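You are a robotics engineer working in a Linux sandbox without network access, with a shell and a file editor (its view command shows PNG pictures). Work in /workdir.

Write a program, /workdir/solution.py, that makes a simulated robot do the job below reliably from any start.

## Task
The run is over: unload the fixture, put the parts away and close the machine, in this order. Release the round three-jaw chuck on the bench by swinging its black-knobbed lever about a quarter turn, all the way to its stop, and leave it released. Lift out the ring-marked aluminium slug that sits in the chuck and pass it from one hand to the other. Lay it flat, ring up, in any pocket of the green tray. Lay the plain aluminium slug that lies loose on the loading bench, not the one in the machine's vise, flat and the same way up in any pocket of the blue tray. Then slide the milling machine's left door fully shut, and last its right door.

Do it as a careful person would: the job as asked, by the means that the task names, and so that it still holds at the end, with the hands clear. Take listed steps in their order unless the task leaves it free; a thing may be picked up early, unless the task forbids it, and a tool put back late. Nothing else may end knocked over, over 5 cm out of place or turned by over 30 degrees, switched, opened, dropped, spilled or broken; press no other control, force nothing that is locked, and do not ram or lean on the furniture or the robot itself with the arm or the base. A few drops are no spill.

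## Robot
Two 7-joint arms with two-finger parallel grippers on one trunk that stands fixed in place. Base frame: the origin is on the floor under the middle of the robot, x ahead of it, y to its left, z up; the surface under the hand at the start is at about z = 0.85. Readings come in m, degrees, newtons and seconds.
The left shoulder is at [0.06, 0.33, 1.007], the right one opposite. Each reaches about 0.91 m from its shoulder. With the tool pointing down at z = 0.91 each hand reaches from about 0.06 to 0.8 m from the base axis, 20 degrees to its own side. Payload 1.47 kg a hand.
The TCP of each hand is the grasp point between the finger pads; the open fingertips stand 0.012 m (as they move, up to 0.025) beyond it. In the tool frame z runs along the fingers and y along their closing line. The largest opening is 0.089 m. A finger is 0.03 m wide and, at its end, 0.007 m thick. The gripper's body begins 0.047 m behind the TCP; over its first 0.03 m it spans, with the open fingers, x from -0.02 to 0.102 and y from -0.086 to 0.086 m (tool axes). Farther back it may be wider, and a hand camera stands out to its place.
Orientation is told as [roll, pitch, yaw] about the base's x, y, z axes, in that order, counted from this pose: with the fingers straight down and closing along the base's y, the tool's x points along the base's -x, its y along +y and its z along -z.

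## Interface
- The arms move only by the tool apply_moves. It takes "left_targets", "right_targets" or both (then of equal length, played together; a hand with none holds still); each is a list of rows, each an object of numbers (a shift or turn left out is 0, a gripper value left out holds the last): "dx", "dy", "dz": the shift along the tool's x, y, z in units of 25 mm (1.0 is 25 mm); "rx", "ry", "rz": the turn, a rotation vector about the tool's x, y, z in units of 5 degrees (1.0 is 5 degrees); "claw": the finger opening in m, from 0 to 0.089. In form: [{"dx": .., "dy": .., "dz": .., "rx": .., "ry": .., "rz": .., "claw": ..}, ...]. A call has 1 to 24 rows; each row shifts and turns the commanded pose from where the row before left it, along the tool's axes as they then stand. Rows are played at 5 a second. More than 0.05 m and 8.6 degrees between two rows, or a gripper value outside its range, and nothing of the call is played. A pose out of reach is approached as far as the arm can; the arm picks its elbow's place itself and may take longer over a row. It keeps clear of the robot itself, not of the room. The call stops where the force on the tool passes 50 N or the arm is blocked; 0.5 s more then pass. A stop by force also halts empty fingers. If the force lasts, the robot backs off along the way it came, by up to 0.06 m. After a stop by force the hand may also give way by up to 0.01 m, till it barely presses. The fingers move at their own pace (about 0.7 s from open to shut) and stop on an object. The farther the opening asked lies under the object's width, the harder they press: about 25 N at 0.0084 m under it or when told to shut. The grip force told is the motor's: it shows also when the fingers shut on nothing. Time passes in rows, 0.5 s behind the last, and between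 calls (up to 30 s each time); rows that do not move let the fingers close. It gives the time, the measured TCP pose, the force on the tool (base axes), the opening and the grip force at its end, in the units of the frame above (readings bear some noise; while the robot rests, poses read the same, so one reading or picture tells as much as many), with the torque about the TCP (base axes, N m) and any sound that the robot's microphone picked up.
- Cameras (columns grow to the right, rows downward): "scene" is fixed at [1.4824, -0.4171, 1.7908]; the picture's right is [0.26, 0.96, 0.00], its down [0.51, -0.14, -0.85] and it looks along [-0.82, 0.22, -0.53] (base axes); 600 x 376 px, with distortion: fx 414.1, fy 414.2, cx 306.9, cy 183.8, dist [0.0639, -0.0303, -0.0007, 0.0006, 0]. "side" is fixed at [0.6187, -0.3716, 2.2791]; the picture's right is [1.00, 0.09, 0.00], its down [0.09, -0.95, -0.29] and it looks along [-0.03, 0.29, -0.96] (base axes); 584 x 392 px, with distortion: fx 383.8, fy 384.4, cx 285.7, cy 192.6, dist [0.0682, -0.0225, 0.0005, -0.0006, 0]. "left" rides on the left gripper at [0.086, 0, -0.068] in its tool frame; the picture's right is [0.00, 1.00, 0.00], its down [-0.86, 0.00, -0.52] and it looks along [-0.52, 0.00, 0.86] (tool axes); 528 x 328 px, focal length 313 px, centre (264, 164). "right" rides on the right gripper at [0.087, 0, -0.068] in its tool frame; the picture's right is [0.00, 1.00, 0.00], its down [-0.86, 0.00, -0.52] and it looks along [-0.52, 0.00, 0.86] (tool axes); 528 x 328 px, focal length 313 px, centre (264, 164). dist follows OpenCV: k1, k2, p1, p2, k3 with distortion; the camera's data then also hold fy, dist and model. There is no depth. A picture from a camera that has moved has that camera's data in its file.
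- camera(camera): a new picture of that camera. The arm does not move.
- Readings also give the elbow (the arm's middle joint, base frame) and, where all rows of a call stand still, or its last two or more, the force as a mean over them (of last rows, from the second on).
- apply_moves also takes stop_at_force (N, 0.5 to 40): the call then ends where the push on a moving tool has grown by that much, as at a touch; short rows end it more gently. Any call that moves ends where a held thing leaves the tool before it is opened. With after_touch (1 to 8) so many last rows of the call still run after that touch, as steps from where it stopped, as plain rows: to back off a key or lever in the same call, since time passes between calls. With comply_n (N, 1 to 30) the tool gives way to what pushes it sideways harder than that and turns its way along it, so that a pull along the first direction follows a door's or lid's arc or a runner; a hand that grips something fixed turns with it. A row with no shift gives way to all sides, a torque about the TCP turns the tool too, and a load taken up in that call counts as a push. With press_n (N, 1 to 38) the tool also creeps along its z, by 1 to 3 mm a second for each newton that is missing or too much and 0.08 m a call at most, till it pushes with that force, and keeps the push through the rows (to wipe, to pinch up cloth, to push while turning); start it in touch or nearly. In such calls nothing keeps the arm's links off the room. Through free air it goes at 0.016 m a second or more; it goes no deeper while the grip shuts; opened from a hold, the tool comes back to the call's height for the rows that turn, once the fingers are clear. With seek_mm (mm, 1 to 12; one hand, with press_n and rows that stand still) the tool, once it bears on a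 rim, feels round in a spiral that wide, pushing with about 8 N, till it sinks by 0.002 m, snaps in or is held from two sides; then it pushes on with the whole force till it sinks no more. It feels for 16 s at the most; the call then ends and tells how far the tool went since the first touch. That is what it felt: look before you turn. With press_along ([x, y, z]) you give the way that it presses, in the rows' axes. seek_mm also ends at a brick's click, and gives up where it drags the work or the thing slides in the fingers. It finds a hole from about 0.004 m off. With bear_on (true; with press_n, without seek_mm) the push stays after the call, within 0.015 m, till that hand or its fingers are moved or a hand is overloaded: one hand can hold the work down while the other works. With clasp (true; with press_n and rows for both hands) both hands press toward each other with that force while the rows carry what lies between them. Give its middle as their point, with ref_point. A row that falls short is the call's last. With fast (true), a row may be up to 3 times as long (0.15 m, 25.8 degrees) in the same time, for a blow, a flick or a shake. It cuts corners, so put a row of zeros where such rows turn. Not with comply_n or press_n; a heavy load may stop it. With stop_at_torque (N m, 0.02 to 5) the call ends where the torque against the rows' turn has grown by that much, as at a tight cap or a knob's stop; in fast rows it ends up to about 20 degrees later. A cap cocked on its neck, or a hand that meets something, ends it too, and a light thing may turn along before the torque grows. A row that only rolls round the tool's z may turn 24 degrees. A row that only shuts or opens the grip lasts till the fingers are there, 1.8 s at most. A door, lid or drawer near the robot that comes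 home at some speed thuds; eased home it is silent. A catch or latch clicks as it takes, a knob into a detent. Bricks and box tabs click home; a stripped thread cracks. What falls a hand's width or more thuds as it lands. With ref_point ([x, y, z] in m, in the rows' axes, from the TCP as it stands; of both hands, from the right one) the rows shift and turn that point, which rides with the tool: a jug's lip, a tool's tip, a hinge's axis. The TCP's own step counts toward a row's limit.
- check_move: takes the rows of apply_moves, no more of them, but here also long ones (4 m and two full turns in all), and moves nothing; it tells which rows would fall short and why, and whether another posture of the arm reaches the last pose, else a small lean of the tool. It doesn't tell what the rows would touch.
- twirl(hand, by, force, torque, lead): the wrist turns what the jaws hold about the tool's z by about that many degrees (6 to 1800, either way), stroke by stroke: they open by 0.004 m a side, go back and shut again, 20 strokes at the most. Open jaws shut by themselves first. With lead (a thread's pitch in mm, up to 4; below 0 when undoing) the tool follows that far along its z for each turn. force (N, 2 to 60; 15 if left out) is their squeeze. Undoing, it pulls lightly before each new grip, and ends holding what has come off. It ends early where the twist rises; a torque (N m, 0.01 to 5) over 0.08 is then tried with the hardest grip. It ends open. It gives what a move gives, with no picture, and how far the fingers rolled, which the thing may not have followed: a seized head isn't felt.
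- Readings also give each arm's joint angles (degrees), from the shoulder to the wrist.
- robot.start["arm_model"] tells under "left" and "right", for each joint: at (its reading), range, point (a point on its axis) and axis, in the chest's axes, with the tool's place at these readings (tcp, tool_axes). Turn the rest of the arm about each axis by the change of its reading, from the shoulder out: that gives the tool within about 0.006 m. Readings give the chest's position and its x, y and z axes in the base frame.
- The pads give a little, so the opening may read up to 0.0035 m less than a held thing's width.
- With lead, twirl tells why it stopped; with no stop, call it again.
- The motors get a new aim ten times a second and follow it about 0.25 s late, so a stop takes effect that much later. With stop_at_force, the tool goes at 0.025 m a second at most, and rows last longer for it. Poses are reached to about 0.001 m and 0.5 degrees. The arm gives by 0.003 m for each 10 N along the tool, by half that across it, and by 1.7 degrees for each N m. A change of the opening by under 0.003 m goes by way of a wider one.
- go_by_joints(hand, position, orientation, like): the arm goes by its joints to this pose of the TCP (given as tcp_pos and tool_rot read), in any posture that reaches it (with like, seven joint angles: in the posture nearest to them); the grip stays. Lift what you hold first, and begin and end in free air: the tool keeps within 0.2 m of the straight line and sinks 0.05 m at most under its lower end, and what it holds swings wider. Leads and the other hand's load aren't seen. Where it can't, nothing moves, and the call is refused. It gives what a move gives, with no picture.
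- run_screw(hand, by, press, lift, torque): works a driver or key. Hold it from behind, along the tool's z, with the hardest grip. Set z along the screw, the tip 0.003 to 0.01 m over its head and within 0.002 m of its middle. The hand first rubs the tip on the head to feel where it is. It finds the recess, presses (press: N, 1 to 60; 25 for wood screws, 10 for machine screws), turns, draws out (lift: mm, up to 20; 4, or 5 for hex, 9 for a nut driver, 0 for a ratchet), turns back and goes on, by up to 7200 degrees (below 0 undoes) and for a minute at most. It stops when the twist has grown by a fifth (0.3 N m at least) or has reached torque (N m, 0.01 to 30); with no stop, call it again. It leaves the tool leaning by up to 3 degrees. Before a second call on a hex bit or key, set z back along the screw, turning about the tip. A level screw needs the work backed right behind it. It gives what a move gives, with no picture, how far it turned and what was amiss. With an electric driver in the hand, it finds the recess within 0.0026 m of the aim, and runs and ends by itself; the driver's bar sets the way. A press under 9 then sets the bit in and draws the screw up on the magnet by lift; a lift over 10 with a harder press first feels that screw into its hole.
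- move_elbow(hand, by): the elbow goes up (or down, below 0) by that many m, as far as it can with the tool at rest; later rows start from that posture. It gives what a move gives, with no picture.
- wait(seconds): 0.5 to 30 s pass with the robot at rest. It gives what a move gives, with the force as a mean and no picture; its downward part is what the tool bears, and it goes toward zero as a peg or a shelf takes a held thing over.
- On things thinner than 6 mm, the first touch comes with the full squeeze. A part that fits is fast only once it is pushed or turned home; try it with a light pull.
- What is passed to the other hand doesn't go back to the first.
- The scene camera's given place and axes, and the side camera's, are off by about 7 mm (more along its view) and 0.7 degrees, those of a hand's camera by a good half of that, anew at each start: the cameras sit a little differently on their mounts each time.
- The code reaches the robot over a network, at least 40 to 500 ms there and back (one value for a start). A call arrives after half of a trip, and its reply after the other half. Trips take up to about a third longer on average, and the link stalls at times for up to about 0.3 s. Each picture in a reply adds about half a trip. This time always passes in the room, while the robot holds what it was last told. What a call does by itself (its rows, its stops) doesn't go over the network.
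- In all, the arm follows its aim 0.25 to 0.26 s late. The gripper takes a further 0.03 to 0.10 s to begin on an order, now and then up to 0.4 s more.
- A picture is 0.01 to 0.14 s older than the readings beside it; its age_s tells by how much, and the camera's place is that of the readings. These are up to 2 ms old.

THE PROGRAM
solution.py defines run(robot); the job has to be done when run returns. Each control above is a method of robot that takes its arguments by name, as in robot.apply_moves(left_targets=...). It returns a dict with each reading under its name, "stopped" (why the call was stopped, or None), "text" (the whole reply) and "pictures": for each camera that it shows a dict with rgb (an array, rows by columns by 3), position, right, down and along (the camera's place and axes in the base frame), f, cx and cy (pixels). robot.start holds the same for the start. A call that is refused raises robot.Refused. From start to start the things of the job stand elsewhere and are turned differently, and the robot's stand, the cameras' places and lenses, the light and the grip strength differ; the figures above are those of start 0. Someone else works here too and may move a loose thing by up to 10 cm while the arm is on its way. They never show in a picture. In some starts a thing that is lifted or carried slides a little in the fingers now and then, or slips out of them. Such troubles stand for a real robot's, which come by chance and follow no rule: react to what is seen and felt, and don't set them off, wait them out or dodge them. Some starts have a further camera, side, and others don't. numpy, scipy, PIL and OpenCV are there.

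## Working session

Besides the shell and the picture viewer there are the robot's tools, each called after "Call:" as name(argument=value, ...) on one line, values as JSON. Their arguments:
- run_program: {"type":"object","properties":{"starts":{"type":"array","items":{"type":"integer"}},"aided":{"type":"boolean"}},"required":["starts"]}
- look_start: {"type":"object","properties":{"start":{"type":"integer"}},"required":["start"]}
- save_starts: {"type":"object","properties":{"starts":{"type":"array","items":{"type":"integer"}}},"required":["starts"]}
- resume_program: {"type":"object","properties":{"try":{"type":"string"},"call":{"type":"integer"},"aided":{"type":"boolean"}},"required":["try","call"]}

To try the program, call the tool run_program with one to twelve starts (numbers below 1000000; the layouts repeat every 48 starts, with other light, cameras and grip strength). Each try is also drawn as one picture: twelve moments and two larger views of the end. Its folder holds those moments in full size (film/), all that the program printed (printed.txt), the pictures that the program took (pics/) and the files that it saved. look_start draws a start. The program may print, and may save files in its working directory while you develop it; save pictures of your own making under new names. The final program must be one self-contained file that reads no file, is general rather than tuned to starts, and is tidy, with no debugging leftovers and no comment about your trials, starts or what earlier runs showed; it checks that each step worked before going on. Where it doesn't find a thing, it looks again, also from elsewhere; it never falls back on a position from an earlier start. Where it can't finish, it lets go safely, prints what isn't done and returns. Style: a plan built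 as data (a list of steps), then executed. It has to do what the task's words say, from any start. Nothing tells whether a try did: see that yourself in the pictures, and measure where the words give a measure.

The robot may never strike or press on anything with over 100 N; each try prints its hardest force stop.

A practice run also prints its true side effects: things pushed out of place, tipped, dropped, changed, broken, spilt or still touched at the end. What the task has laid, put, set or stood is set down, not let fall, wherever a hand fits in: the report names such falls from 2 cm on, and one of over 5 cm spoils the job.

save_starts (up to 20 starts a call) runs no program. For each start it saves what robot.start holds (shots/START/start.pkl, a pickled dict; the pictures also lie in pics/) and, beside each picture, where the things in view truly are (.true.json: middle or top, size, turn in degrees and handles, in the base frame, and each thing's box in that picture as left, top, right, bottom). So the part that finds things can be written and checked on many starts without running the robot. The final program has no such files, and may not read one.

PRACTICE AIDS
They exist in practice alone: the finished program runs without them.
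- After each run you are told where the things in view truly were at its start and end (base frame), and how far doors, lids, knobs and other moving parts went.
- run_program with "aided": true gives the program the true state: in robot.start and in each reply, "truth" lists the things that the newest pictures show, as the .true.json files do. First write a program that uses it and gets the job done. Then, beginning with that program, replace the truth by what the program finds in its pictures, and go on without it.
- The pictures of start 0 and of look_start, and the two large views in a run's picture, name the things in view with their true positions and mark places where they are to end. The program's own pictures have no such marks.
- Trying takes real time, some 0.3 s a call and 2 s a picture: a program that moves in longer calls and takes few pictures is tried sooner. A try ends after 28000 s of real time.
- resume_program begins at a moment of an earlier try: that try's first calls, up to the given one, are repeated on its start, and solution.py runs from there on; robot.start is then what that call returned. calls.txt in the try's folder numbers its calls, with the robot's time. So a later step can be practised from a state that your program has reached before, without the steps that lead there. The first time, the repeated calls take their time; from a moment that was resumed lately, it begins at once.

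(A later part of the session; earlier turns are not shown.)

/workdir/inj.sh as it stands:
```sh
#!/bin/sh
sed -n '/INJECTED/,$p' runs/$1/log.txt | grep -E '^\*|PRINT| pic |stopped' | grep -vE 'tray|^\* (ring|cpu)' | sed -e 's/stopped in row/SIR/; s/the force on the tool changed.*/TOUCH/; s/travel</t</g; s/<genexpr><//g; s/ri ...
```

```bash
cd /workdir && ./inj.sh 017_start26
```

```text
* INJECTED DROP [0.6493 0.3296 0.975 ]
!!: the R left the left hand.
pic 11 R[0.661 0.33 0.917] tilt 0
(12) * search R ([0.6619 0.3339 0.9249] [-0.1248 -0.2207 0.9673] 1.127)
(13) * located R ([0.6607 0.3301 0.9149] Z 1.246)
* grip [0.6607 0.3301 0.9359] 5.000 0.000 0.001
pic 14 R[0.66 0.331 0.955] tilt 1
* held [0.6596 0.3309 0.9541] offset [-0.0009 0. 0.0196] 0.000 1.620
* INJECTED DROP [0.6519 0.3539 0.975 ]
!!: the R left the left hand.
pic 15 R[0.649 0.354 0.927] tilt 22
(16) * search R ([0.6482 0.3548 0.9296] [-0.377 -0.0202 0.926 ] 1.563)
(17) * located R ([0.6229 0.3458 0.8775] [-0.0598 -0.0943 0.9937] 0.695)
(18) * grip [0.6227 0.3512 0.8898] -90.543 124.676 0.019
69 go<take<_take_and_drop l t 133.3 [0.6229 0.3509 0.969 ] F [0.0 0.6 -0.1] w 0.0886 SIR 1 (left hand): TOUCH
!!: the left hand was stopped on its way.
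pic 19 R[0.643 0.349 0.917] tilt 0
(20) * search R ([0.6423 0.3493 0.9217] Z 1.010)
(21) * located R ([0.6438 0.349 0.919 ] Z 1.198)
* grip [0.6438 0.349 0.94 ] 0.000 0.000 0.001
pic 22 R[0.644 0.349 0.953] tilt 1
* held [0.6427 0.349 0.9511] offset [-0.0011 0. 0.0233] 0.480 1.747
* INJECTED DROP [0.637 0.3349 0.975 ]
!!: the R left the left hand.
pic 23 R[0.643 0.338 0.928] tilt 26
(24) * search R ([0.7244 0.2068 0.9178] [-0.1252 0.2913 0.9484] 0.796)
(25) * search again R ([0.7528 0.1769 0.9112] [0.257 0.2539 0.9325] 0.628)
(26) * search R ([0.6505 0.3285 0.9037] [-0.1816 -0.1042 0.9778] 0.876)
(27) * search again R ([0.6429 0.3384 0.9285] [0.3366 0.1463 0.9302] 1.087)
(28) * located R ([0.6365 0.3407 0.9158] Z 0.995)
* grip [0.6365 0.3407 0.9368] 0.000 0.000 0.002
pic 29 R[0.643 0.343 0.962] tilt 29
* held [0.6292 0.3432 0.9419] offset [-0.0071 0. 0.0334] 8.000 0.792
* spot [ 0.65 -0.1 0.92] 5.000 0.048
pic 30 R[0.667 -0.09 0.935] tilt 46
* held [ 0.6554 -0.0988 0.9228] offset [-0.0036 0. 0.0316] 10.000 0.546
!!: the R cannot be made out in the left hand.
* set down [ 0.4717 -0.079 0.9111] -8.000
122 lower<set_down<clear_h l t 235.7 [ 0.4712 -0.0796 0.8957] F [-0.2 0.0 -1.8] w 0.0574 SIR 2 (left hand): TOUCH
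pic 31 R[0.479 -0.08 0.865] tilt 0
(32) * search R ([ 0.4824 -0.0787 0.8749] [-0.2987 -0.1774 0.9377] 1.606)
(33) * located R ([ 0.4784 -0.0804 0.8642] Z 1.496)
* grip [ 0.4784 -0.0804 0.8852] 25.000 0.000 0.001
pic 34 R[0.483 -0.083 0.951] tilt 0
* held [ 0.4826 -0.0825 0.9508] offset [0.003 0. 0.0238] 0.480 1.615
* spot [ 0.68 -0.07 0.92] 5.000 0.012
pic 35 R[0.681 -0.07 0.92] tilt 30
* held [ 0.6806 -0.0703 0.9194] offset [0.0029 0. 0.0241] 0.480 1.379
* set down [ 0.6823 -0.0805 0.8844] 68.000
156 lower<set_down<clear_h r t 306.2 [ 0.6861 -0.0803 0.8846] F [0.2 -0.1 0.0] w 0.0577 SIR 15 (right hand): TOUCH
pic 36 R[0.683 -0.066 0.865] tilt 0
(37) * search R ([ 0.6832 -0.0686 0.8724] [0.0407 0.285 0.9577] 1.610)
(38) * located R ([ 0.6821 -0.0655 0.8641] Z 1.291)
* grip [ 0.6821 -0.0655 0.8851] -5.000 0.000 0.000
!!: the right hand did not get hold of the R.
pic 39 R[0.648 -0.121 0.865] tilt 0
(40) * search R ([ 0.6487 -0.1192 0.8669] Z 1.373)
(41) * search again R ([ 0.649 -0.1173 0.8744] [-0.0148 -0.2976 0.9546] 1.681)
(42) * located R ([ 0.6484 -0.1209 0.8656] Z 1.384)
* grip [ 0.6484 -0.1209 0.8866] 0.000 0.000 0.000
pic 43 R[0.646 -0.123 0.954] tilt 0
* held [ 0.6453 -0.1235 0.9533] offset [-0.0016 0. 0.0225] 0.000 1.143
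* INJECTED DROP [ 0.4837 -0.1996 0.975 ]
!!: the R left the right hand.
pic 44 R[0.491 -0.199 0.873] tilt 18
(45) * search R ([ 0.4914 -0.1985 0.8781] [ 0.2485 -0.0535 0.9672] 1.416)
(46) * located R ([ 0.4913 -0.1981 0.8751] [ 0.371 -0.0815 0.9251] 1.226)
* grip [ 0.4984 -0.1979 0.8949] -14.767 -1.687 0.005
pic 47 R[0.49 -0.198 0.951] tilt 18
* held [ 0.4898 -0.1986 0.9503] offset [0.0008 0. 0.024 ] 2.313 1.075
* INJECTED DROP [ 0.4576 -0.2513 0.975 ]
!!: the R left the right hand.
pic 48 R[0.527 -0.255 0.865] tilt 180
(49) * search R ([ 0.5253 -0.2541 0.8726] Z 1.591)
(50) * search again R ([ 0.5305 -0.257 0.8757] [-0.1931 0.1936 0.9619] 1.111)
(51) * located R ([ 0.5273 -0.2541 0.8668] Z 1.111)
(52) * grip [ 0.5242 -0.2474 0.8796] -75.868 120.000 0.025
227 go<take<_take_and_drop r t 444.5 [ 0.5226 -0.2465 0.8953] F [1.1 -0.9 0.7] w 0.0886 SIR 4 (right hand): TOUCH
!!: the right hand was stopped on its way.
(53) (54) * search R ([ 0.5304 -0.2563 0.8767] [-0.1857 0.1853 0.965 ] 1.126)
(55) * located R ([ 0.5274 -0.2543 0.8664] Z 1.086)
(56) * grip [ 0.524 -0.2583 0.8811] 40.419 130.000 0.019
pic 57 R[0.53 -0.256 0.957] tilt 180
* held [ 0.531 -0.2557 0.9513] offset [-0.0128 0. 0.0205] 109.520 0.556
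!!: the R cannot be made out in the right hand.
* set down [ 0.4393 -0.0992 0.8856] -35.000
249 lower<set_down<clear_h r t 491.1 [ 0.4391 -0.0999 0.8896] F [0.1 -0.7 -2.1] w 0.0576 SIR 2 (right hand): TOUCH
pic 58 R[0.427 -0.115 0.879] tilt 90
(59) * search R ([ 0.4342 -0.1022 0.8861] [-0.1805 -0.04 0.9828] 0.424)
(60) * search R ([ 0.4338 -0.1105 0.8736] [-0.1225 0.1204 0.9851] 0.497)
(61) * search R ([ 0.5763 -0.1398 0.9278] Z 0.440)
(62) * search R ([0.2354 0.1935 0.9239] [0.2786 0.1631 0.9465] 0.402)
(63) * search R ([ 0.339 -0.5197 0.8682] [0.1218 0.0758 0.9896] 0.351)
(64) * search R ([0.7144 0.1676 0.9325] [-0.1112 0.1276 0.9856] 0.636)
(65) * search R ([ 0.6183 -0.3123 0.8641] Z 0.409)
```

```bash
cd /workdir; ls; wc -l src/*.py; cat build.sh build_inj.sh; cat src/a_head.py src/b_view.py
```

```text
__pycache__
build.sh
build_inj.sh
ctx.sh
dev
inj.sh
log.txt
pics
runs
short.sh
shots
solution.py
src
src_old
start0
tools.py
v
  108 src/a_head.py
  126 src/b_view.py
  286 src/c_find.py
   28 src/d_door.py
  224 src/e_arm.py
  413 src/f_job.py
 1185 total
#!/bin/sh
cd /workdir; cat src/*.py dev/hook.py > solution.py; python -m py_compile solution.py
#!/bin/sh
cd /workdir; (cat src/*.py dev/hook.py; echo "SEED, DROPS = ${1:-0}, ${2:-3}"; cat dev/${3:-inject}.py) > solution.py; python -m py_compile solution.py
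"""Unload the chuck, put both slugs into their trays and shut the mill's doors.

All places come from the two hand cameras. Lengths are in metres, angles in
degrees, forces in newtons; places are in the base frame unless said otherwise.
"""
import itertools
from collections import namedtuple

import cv2
import numpy as np
from scipy.spatial.transform import Rotation

# Sizes of the things; heights are above the floor.
BENCH, BENCH_FRONT = 0.85, 0.23
SLUG_RADIUS, SLUG_HEIGHT, SLUG_CHAMFER, RING_RADIUS = 0.029, 0.030, 0.0015, 0.014
TRAY_HALF = np.array([0.113, 0.0765])
TRAY_FLOOR, TRAY_RIM = BENCH + 0.005, BENCH + 0.018
POCKETS = [(u, v) for u in (-0.074, 0.0, 0.074) for v in (-0.0373, 0.0373)]
TRAY_HUES = {"green": (110, 160), "blue": (198, 228)}
CHUCK_PLATE_RADIUS, CHUCK_PLATE = 0.0625, BENCH + 0.053
KNOB_RADIUS, KNOB_MIDDLE = 0.011, BENCH + 0.053
HANDLE_RADIUS, HANDLE_GRIP, SHUT_HANDLE_GAP = 0.014, BENCH + 0.26, 0.061

# The least clarity at which each thing counts as seen.
SLUG_SEEN, RING_SEEN, CHUCK_SEEN, KNOB_SEEN, TRAY_SEEN, HANDLE_SEEN = 0.65, 0.5, 0.45, 0.6, 0.8, 0.28

CAMERA_PLACE, CAMERA_TILT = np.array([0.0865, 0.0, -0.068]), 31  # in the tool frame

X, Y, Z = np.eye(3)


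class Setback(Exception):
    """A step cannot be done."""


class Mishap(Exception):
    """Something went wrong that a new attempt at the step may put right."""


# --------------------------------------------------------------------------- geometry

def turn(axis, degrees):
    """Rotation matrix about a unit axis."""
    return Rotation.from_rotvec(np.radians(degrees) * np.asarray(axis)).as_matrix()


def unit(vectors):
    return vectors / np.linalg.norm(vectors, axis=-1, keepdims=True)


def heading(degrees):
    """Level unit vectors at these azimuths."""
    angle = np.radians(degrees)
    return np.stack([np.cos(angle), np.sin(angle), 0 * angle], -1)


def azimuth(vector):
    return np.degrees(np.arctan2(vector[1], vector[0]))


def wrap(degrees, period=360):
    return (degrees + period / 2) % period - period / 2


def at_height(point, z):
    return np.array([point[0], point[1], z])


def apart(a, b):
    """Level distance between points."""
    return np.linalg.norm((a - b)[..., :2], axis=-1)


def aim(towards, tilt=0):
    """Tool axes with the camera on the side of an azimuth and the fingers tilted from
    straight down towards it."""
    return turn(Z, towards) @ turn(Y, -tilt) @ turn(X, 180)


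def spokes(axes, count):
    """Outward and lengthwise directions round circles with these axes."""
    first = unit(np.cross(axes, [0.48, 0.36, 0.001]))
    first, second = first[..., None, :], np.cross(axes, first)[..., None, :]
    angles = np.linspace(0, 2 * np.pi, count, endpoint=False)[:, None]
    return (np.cos(angles) * first + np.sin(angles) * second,
            np.cos(angles) * second - np.sin(angles) * first)


def grid(*axes):
    """All combinations of the values along each axis, one a row."""
    return np.stack(np.meshgrid(*axes, indexing="ij"), -1).reshape(-1, len(axes))


def around(middle, reach, step):
    """A grid of rows about the middle row."""
    return middle + grid(*[np.arange(-r, r + s / 2, s) for r, s in zip(reach, step)])


def best_fit(score, middle, reach, step):
    """The row of numbers with the highest score: on a grid first, then ever finer."""
    rows = around(np.asarray(middle, float), reach, step)
    step = np.where(np.asarray(reach) > 0, step, 0.0)
    moves = np.unique(grid(*[(-s, 0, s) for s in step]), axis=0)
    for scale in (0.5, 0.5, 0.5, 0.25, 0.25, 0.25, 0.12, 0.12, 0):
        values = np.concatenate([score(rows[i:i + 2000]) for i in range(0, len(rows), 2000)])
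        best = rows[values.argmax()]
        rows = best + scale * moves
    return best, values.max()


# --------------------------------------------------------------------------- pictures

def fingertip(opening):
    """How far the fingertips stand beyond the TCP at this opening."""
    return np.sqrt(0.055 ** 2 - (opening / 2 - 0.009) ** 2) - 0.030


def sample(image, pixels):
    """Image values at places given as (..., 2), zero outside."""
    flat = (pixels.reshape(-1, 2) - 0.5).astype(np.float32)
    count = len(flat)
    flat = np.pad(flat, ((0, -count % 1024), (0, 0))).reshape(-1, 1024, 2)
    values = cv2.remap(image, flat, None, cv2.INTER_LINEAR).reshape(flat.size // 2, -1)
    return values[:count].reshape(pixels.shape[:-1] + image.shape[2:])


def colour_cast(picture):
    """A camera's colour cast, from a picture that shows mostly the grey bench."""
    rgb = np.asarray(picture["rgb"], np.float32).reshape(-1, 3) + 1
    return np.median(rgb / rgb.mean(1, keepdims=True), axis=0)


def uncoloured(rgb):
    """Where an image is neither dark nor coloured, like the bench and bare metal."""
    grey = rgb.mean(2)
    return (grey > 55) & (np.ptp(rgb, axis=2) < 0.3 * grey)


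def slopes(image):
    """Change of an image per pixel, to the right and downward."""
    smooth = cv2.GaussianBlur(image, (0, 0), 0.7)
    return np.dstack([cv2.Sobel(smooth, cv2.CV_32F, 1, 0), cv2.Sobel(smooth, cv2.CV_32F, 0, 1)]) / 8


class View:
    """A hand camera's picture with the pose it was taken from."""

    def __init__(self, picture, tcp, tool, opening, mount, cast):
        self.tcp, self.tool, self.opening = tcp, tool, opening
        axes = np.array([picture["right"], picture["down"], picture["along"]], float).T
        self.origin = tcp + tool @ CAMERA_PLACE + axes @ mount[:3]
        self.axes = axes @ turn(Z, mount[3])
        self.focal, self.centre = picture["f"], np.array([picture["cx"], picture["cy"]])
        rgb = np.asarray(picture["rgb"], np.float32) / np.float32(cast)
        self.rgb = rgb * (120 / np.median(rgb.mean(2)))
        self.grey = self.rgb.mean(2)
        self.slopes = slopes(self.grey)
        self.clear = np.ones_like(self.grey)
        self.clear[[0, -1]] = self.clear[:, [0, -1]] = 0
        half, tip = opening / 2, fingertip(opening)
        for side in (-1, 1):
            for x, y, z in ((0.0155, (0, 0.0075), (0, -0.05)), (0.011, (0, 0.013), (-0.005, -0.05)),
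                            (0.016, (0, 0.04), (-0.034, -0.06))):
                self.hide(tcp + grid((-x, x), side * (half + np.array(y)), tip + np.array(z)) @ tool.T)

    def project(self, points):
        local = (points - self.origin) @ self.axes
        return self.centre + self.focal * local[..., :2] / np.maximum(local[..., 2:], 0.01)

    def spanned(self, points):
        """The part of the picture that these points span, as a mask."""
        hull = cv2.convexHull(self.project(points).astype(np.int32))
        return cv2.polylines(cv2.fillConvexPoly(np.zeros(self.grey.shape, np.uint8), hull, 1), [hull], True, 1, 5)

    def hide(self, points):
        """Leave out the part of the picture that these points span."""
        self.clear[self.spanned(points) > 0] = 0

    def erase(self, points):
        """Paint over the part that these points span with the colours round it."""
        rgb = np.clip(self.rgb, 0, 255).astype(np.uint8)
        self.rgb = cv2.inpaint(rgb, self.spanned(points), 5, cv2.INPAINT_TELEA).astype(np.float32)

    def values(self, image, points):
        """Image values where these points appear, and how far each is in sight."""
        pixels = self.project(points)
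        return sample(image, pixels), sample(self.clear, pixels)

    def crossing(self, points, outwards, along, field=None):
        """Slope of the picture across and along an outline, and how far it is in sight."""
        pixels = self.project(points)
        tangent = self.project(points + 0.001 * along) - pixels
        tangent /= np.linalg.norm(tangent, axis=-1, keepdims=True) + 1e-9
        normal = tangent[..., ::-1] * (1, -1)
        out = self.project(points + 0.001 * outwards) - pixels
        normal *= np.sign((normal * out).sum(-1, keepdims=True))
        slope = sample(self.slopes if field is None else field, pixels)
        return (slope * normal).sum(-1), (slope * tangent).sum(-1), sample(self.clear, pixels)

    def edges(self, points, outwards, along):
        """How clearly each point lies on an edge that runs that way, and how far it is in sight."""
        across, lengthwise, seen = self.crossing(points, outwards, along)
        power = across ** 2
        return power ** 1.15 / (power + 8 * lengthwise ** 2 + 2) / 2, seen


def finger_outline(opening):
    """Points on the fingers' outline as their camera sees it, with the outward and the
    lengthwise direction at each, in the tool frame."""
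    half, tip = opening / 2, fingertip(opening)
    lines = [((0.0140, half + 0.0025, tip), (0.0140, half + 0.0060, tip), Z),
             ((0.0090, half, tip - 0.0005), (-0.0090, half, tip - 0.0005), Z),
             ((-0.0150, half, tip - 0.0060), (-0.0150, half, tip - 0.0180), -X),
             ((0.0150, half + 0.0071, tip - 0.0030), (0.0150, half + 0.0071, tip - 0.0100), Y)]
    rows = [(point * flip, out * flip, (np.subtract(b, a)) * flip * 100)
            for flip in (np.array([1, 1, 1]), np.array([1, -1, 1]))
            for a, b, out in lines for point in np.linspace(a, b, 8)]
    return np.array(rows).transpose(1, 0, 2)


def fit_mount(views):
    """How a camera sits on its mount (a shift along its own axes, and its roll), judged by
    where it shows the fingers."""
    def score(rows):
        total = 0
        for view in views:
            points, outwards, along = finger_outline(view.opening) @ view.tool.T
            points = points + view.tcp - (rows[:, :3] @ view.axes.T)[:, None]
            points -= np.radians(rows[:, 3, None, None]) * np.cross(view.axes[:, 2], points - view.origin)
            total = total + np.sqrt(np.maximum(view.crossing(points, outwards, along)[0], 0)).mean(1)
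        return total / len(views)

    rough, _ = best_fit(score, np.zeros(4), (0.010, 0.010, 0.018, 0), (0.001, 0.001, 0.0015, 1))
    return best_fit(score, rough, (0.001, 0.001, 0.002, 1.2), (0.0005, 0.0005, 0.0005, 0.3))[0]
```

```bash
cd /workdir; cat src/c_find.py
```

```text
# --------------------------------------------------------------------------- the bench

def spread(values, stencil):
    return cv2.filter2D(values, -1, stencil.astype(np.float32), borderType=cv2.BORDER_CONSTANT)


class Map:
    """A level grid over the bench; rows run along x, columns along y."""

    def __init__(self, middle=(0.54, 0.1), reach=(0.38, 0.75), cell=0.002):
        self.cell = cell
        xs, ys = (m + np.arange(-r, r + cell / 2, cell) for m, r in zip(middle, reach))
        self.places = grid(xs, ys, [0.0]).reshape(len(xs), len(ys), 3)

    def paint(self, view, image, z):
        """An image of a view laid out at height z, and the cells that the view has in sight."""
        pixels = self.cell * view.focal / max(view.origin[2] - z, 0.05)
        if pixels > 1.6:
            image = cv2.GaussianBlur(image, (0, 0), 0.35 * pixels)
        values, seen = view.values(image, self.places + z * Z)
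        return values, cv2.erode((seen > 0.99).astype(np.float32), np.ones((3, 3)))

    def offsets(self, reach):
        """The x and y offsets of a square stencil's cells from its middle."""
        count = int(np.ceil(reach / self.cell))
        return np.mgrid[-count:count + 1, -count:count + 1] * self.cell

    def peaks(self, values, count, spacing):
        """The places and values of the highest peaks."""
        values, found = values.copy(), []
        for _ in range(count):
            cell = np.unravel_index(values.argmax(), values.shape)
            found.append((self.places[cell], values[cell]))
            values[apart(self.places, self.places[cell]) < spacing] = -np.inf
        return found

    def discs(self, views, z, radius):
        """For each cell, how well the views show a level disc of bare metal about it (1 at best)."""
        dx, dy = self.offsets(radius + 2 * self.cell)
        band = np.maximum(1 - np.abs(np.hypot(dx, dy) - radius) / self.cell, 0)
        band /= band.sum()
        inside = np.hypot(dx, dy) < 0.8 * radius
        double = 2 * np.arctan2(dy, dx)
        votes, sight = 0, 0
        for view in views:
            rgb, seen = self.paint(view, view.rgb, z)
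            gy, gx = slopes(rgb.mean(2)).transpose(2, 0, 1)
            weight = seen / (gx ** 2 + gy ** 2 + 9)
            rim = (spread((gx ** 2 - gy ** 2) * weight, band * np.cos(double))
                   + spread(2 * gx * gy * weight, band * np.sin(double)))
            votes = votes + rim * spread(np.float32(uncoloured(rgb)), inside / inside.sum())
            sight = sight + spread(seen, band)
        return votes / np.maximum(sight, 0.8)


class Room(Map):
    """Where the bench is bare, by the latest view that shows each place."""

    def __init__(self):
        super().__init__()
        self.bare = np.zeros(self.places.shape[:2], np.uint8)
        self.extent = np.float32(self.bare)

    def update(self, view):
        rgb, seen = self.paint(view, view.rgb, BENCH + 0.01)
        smooth = np.linalg.norm(slopes(rgb.mean(2)), axis=2) < 8
        self.bare[seen > 0] = cv2.medianBlur(np.uint8(smooth & uncoloured(rgb)), 3)[seen > 0]
        self.extent = cv2.distanceTransform(self.bare, cv2.DIST_L2, 5) * self.cell

    def lack(self, points, need):
        """By how much the bare bench round each point falls short of this radius."""
        cells = (points - self.places[0, 0])[..., 1::-1] / self.cell + 0.5
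        return np.maximum(need - sample(self.extent, cells), 0)


# --------------------------------------------------------------------------- slugs

Slug = namedtuple("Slug", "middle axis clarity")


def slug_outline(middle, axis, margin=0.002):
    """Points round both rims of a slug."""
    rim = (SLUG_RADIUS + margin) * spokes(axis, 20)[0]
    return middle + np.vstack([rim + side * (SLUG_HEIGHT / 2 + margin) * axis for side in (-1, 1)])


def slug_clarity(views, middles, axes):
    """How clearly the views show a slug's rims in each of these poses: the rim of the face
    towards the camera, and the two ends of the wall where that is in sight."""
    axes = np.broadcast_to(axes, middles.shape)
    outwards, along = spokes(axes, 40)
    total, sight = 0, 0
    for view in views:
        eye = view.origin - middles
        up = (np.sign((eye * axes).sum(1))[:, None] * axes)[:, None]
        facing = ((eye[:, None] * outwards).sum(2) - SLUG_RADIUS) / np.linalg.norm(eye, axis=1, keepdims=True)
        facing, wall = np.clip(facing / 0.15, 0, 1), SLUG_HEIGHT / 2 - SLUG_CHAMFER
        edge, seen = view.edges(middles[:, None] + SLUG_HEIGHT / 2 * up + (SLUG_RADIUS - SLUG_CHAMFER) * outwards,
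                                outwards, along)
        total, sight = total + (edge * seen).sum(1), sight + seen.sum(1)
        for height, weight in ((wall, 0.5), (-wall, 1.0)):
            edge, seen = view.edges(middles[:, None] + height * up + SLUG_RADIUS * outwards, outwards, along)
            total = total + weight * ((edge - 0.3) * seen * facing).sum(1)
    return total / np.maximum(sight, 32)


def fit_slug(views, middle, axis, lean=0.0):
    """The slug near a pose that best follows the views' edges; its axis may lean by so many degrees."""
    sight = unit(middle - views[-1].origin)
    shifts, leans = np.vstack([spokes(sight, 4)[0][:2], sight]), spokes(axis, 4)[0][:2]

    def poses(rows):
        axes = unit(axis + np.tan(np.radians(rows[:, 3:])) @ leans)
        return middle + rows[:, :3] @ shifts + (axis - axes) * SLUG_HEIGHT / 2, axes

    def score(rows):
        middles, axes = poses(rows)
        lowest = middles[:, 2] - SLUG_HEIGHT / 2 * np.abs(axes[:, 2]) - SLUG_RADIUS * np.hypot(*axes[:, :2].T)
        return slug_clarity(views, middles, axes) - 50 * np.maximum(BENCH - 0.001 - lowest, 0)

    reach, step = (0.001, 0.001, 0.003) if lean else (0.004, 0.004, 0.009), (0.001, 0.001, 0.003, 6, 6)
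    row, clarity = best_fit(score, np.zeros(5), (*reach, lean, lean), step)
    return Slug(*(values[0] for values in poses(row[None])), clarity)


def find_slug(views, area, wanted):
    """The clearest slug in an area whose place is wanted; it may lie flat, raised or leaning."""
    slugs = [fit_slug(views, at_height(place, top - SLUG_HEIGHT / 2), Z)
             for top in (BENCH + SLUG_HEIGHT + 0.003, BENCH + 0.055, CHUCK_PLATE + SLUG_HEIGHT)
             for place, _ in area.peaks(area.discs(views, top, SLUG_RADIUS - 0.001) * wanted(area.places), 3, 0.02)]
    flat = max(slugs, key=lambda slug: slug.clarity)
    leaning = fit_slug(views, flat.middle, Z, 30)
    return leaning if leaning.axis[2] < np.cos(np.radians(6)) and leaning.clarity > 1.05 * flat.clarity else flat


def fit_held_slug(view, offset, swivel):
    """The slug between a hand's fingers: its middle in the tool frame, how far it has
    swivelled about the closing line, and how clearly it shows."""
    def poses(rows):
        angles = np.radians(rows[:, 3:])
        return rows[:, :3] @ view.tool.T + view.tcp, (np.cos(angles) * Z + np.sin(angles) * X) @ view.tool.T

    row, clarity = best_fit(lambda rows: slug_clarity([view], *poses(rows)), np.append(offset, swivel),
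                            (0.009, 0, 0.012, 20), (0.001, 0.001, 0.001, 4))
    return row[:3], row[3], clarity


def ring_clarity(view, slug):
    """How clearly a view shows a ring on the face that the slug's axis points out of (1 at best)."""
    outwards, along = spokes(slug.axis, 32)
    face = slug.middle + slug.axis * SLUG_HEIGHT / 2
    shifts = around(np.zeros(2), (0.005, 0.005), (0.0005, 0.0005)) @ outwards[[0, 8]]
    scores = []
    for radius in RING_RADIUS + np.arange(-0.0015, 0.002, 0.0005):
        across, lengthwise, seen = view.crossing(face + shifts[:, None] + radius * outwards, outwards, along)
        scores.append(((across ** 2 - lengthwise ** 2) / (across ** 2 + lengthwise ** 2 + 2) * seen).mean(1))
    return np.max(scores)


# --------------------------------------------------------------------------- chuck

Chuck = namedtuple("Chuck", "middle jaw clarity")


def darkness(views, points):
    """Mean darkness (0 to 1) over the last but one axis of the points."""
    total, sight = 0, 0
    for view in views:
        grey, seen = view.values(view.grey, points)
        total = total + (np.clip((100 - grey) / 50, 0, 1) * seen).sum(-1)
        sight = sight + seen.sum(-1)
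    return total / np.maximum(sight, points.shape[-2] / 2)


def find_chuck(views):
    """The chuck, known by a dark foot under the rims of its plate and of the slug."""
    bench = Map()
    rims = (bench.discs(views, CHUCK_PLATE, CHUCK_PLATE_RADIUS)
            + bench.discs(views, CHUCK_PLATE + SLUG_HEIGHT, SLUG_RADIUS - SLUG_CHAMFER))
    foot = 0.074 * heading(np.arange(0, 360, 10)) + (BENCH + 0.015) * Z
    place, clarity = max(((place, (votes + darkness(views, place + foot)) / 3)
                          for place, votes in bench.peaks(rims, 6, 0.03)), key=lambda pair: pair[1])
    middle, _ = best_fit(lambda rows: slug_clarity(views, rows, Z), at_height(place, CHUCK_PLATE + SLUG_HEIGHT / 2),
                         (0.004, 0.004, 0), (0.001, 0.001, 1))
    return Chuck(middle, find_jaw(views, middle), clarity)


def find_jaw(views, middle):
    """The azimuth of one of the chuck's three jaws."""
    angles = np.arange(0, 120)
    bars = heading(angles[:, None, None] + np.array([0, 120, 240])[:, None]) * np.linspace(0.04, 0.058, 6)[:, None]
    dark = darkness(views, at_height(middle, CHUCK_PLATE + 0.012) + bars.reshape(len(angles), -1, 3))
    return np.degrees(np.angle((dark - dark.mean()) @ np.exp(3j * np.radians(angles)))) / 3


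def find_knob(view, chuck):
    """The middle of the lever's knob, and how much darker it is than what surrounds it."""
    places = around(at_height(chuck.middle, KNOB_MIDDLE), (0.16, 0.16, 0), (0.002, 0.002, 1))
    places = places[np.abs(apart(places, chuck.middle) - 0.13) < 0.03]
    outwards, _ = spokes(unit(places - view.origin), 16)
    inner, outer = (darkness([view], places[:, None] + share * KNOB_RADIUS * outwards) for share in (0.8, 1.7))
    contrast = (inner - outer) * view.values(view.grey, places)[1]
    core = (contrast >= 0.85 * contrast.max()) & (apart(places, places[contrast.argmax()]) < KNOB_RADIUS)
    return places[core].mean(0), contrast.max()


# --------------------------------------------------------------------------- trays

Tray = namedtuple("Tray", "middle yaw clarity")


def tint(view, colour):
    """How surely each pixel has a tray's colour (0 to 1)."""
    hue, saturation, value = cv2.cvtColor(view.rgb, cv2.COLOR_RGB2HSV).transpose(2, 0, 1)
    low, high = TRAY_HUES[colour]
    return (np.clip((saturation - 0.13) / 0.16, 0, 1) * np.clip((value - 15) / 15, 0, 1)
            * ((hue > low) & (hue < high))).astype(np.float32)


def tray_points(rows, local):
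    """Points given in a tray's own axes, for trays given as rows of x, y and yaw."""
    local = np.asarray(local, float)
    u, v = heading(rows[..., 2:3]), heading(rows[..., 2:3] + 90)
    return (rows * (1, 1, 0))[..., None, :] + local[:, :1] * u + local[:, 1:2] * v + local[:, 2:] * Z


def tray_border(margin=0.0):
    """Points round a tray's outline in its own axes, with outward and lengthwise directions."""
    rows = []
    for (out, along), (depth, length) in (((X, Y), TRAY_HALF), ((Y, X), TRAY_HALF[::-1])):
        for side, place in itertools.product((-1, 1), np.arange(-length + 0.008, length - 0.006, 0.006)):
            rows.append((side * (depth + margin) * out + place * along, side * out, along))
    return np.array(rows).transpose(1, 0, 2)


def fit_tray(views, colour, middle, yaw):
    """The tray near a pose whose outline best follows the colour's edge. Its clarity is the
    share of its inside or of its surround that has the colour it should in the last view."""
    tints = [tint(view, colour) for view in views]
    fields = [slopes(image) for image in tints]
    border, outwards, along = tray_border()

    def score(rows):
        points = tray_points(rows, border)
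        out, run = (tray_points(rows * (0, 0, 1), local) for local in (outwards, along))
        total = 0
        for view, field in zip(views, fields):
            facing = ((view.origin - points) * out).sum(-1, keepdims=True) > 0
            across, _, seen = view.crossing(points + np.where(facing, BENCH + 0.001, TRAY_RIM - 0.001) * Z,
                                            out, run, field)
            total = total + (np.maximum(-across, 0) * seen).sum(1)
        return total

    row, _ = best_fit(score, at_height(middle, yaw), (0.006, 0.006, 4), (0.001, 0.001, 1))
    inside = grid(*[np.linspace(0.005 - half, half - 0.005, 25) for half in TRAY_HALF], [TRAY_RIM])
    shares = []
    for local, wanted in ((inside, 1), (tray_border(0.02)[0] + TRAY_RIM * Z, 0)):
        value, seen = views[-1].values(tints[-1], tray_points(row, local))
        shares.append((np.abs(value - wanted) < 0.5) @ seen / max(seen.sum(), 0.1 * len(local)))
    return Tray(row * (1, 1, 0), row[2], min(shares))


def find_tray(views, colour):
    """The tray of this colour, wherever the views show it."""
    bench = Map(cell=0.004)
    evidence = 0
    for view in views:
        values, seen = bench.paint(view, tint(view, colour), TRAY_RIM - 0.005)
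        evidence = evidence + (2 * values - 1) * seen
    evidence = np.clip(evidence, -1, 1).astype(np.float32)
    dx, dy = bench.offsets(np.linalg.norm(TRAY_HALF) + 0.015)
    options = []
    for yaw in range(0, 180, 3):
        cos, sin, _ = heading(yaw)
        beyond = np.maximum(np.abs(dx * cos + dy * sin) - TRAY_HALF[0], np.abs(dy * cos - dx * sin) - TRAY_HALF[1])
        votes = spread(evidence, np.where(beyond < 0, 1, np.where(beyond < 0.012, -0.3, 0)))
        options.append((*bench.peaks(votes, 1, 0)[0], yaw))
    middle, _, yaw = max(options, key=lambda option: option[1])
    return fit_tray(views, colour, middle, yaw)


def pockets(tray):
    """The middles of a tray's pocket floors."""
    return tray_points(at_height(tray.middle, tray.yaw), [(u, v, TRAY_FLOOR) for u, v in POCKETS])
```

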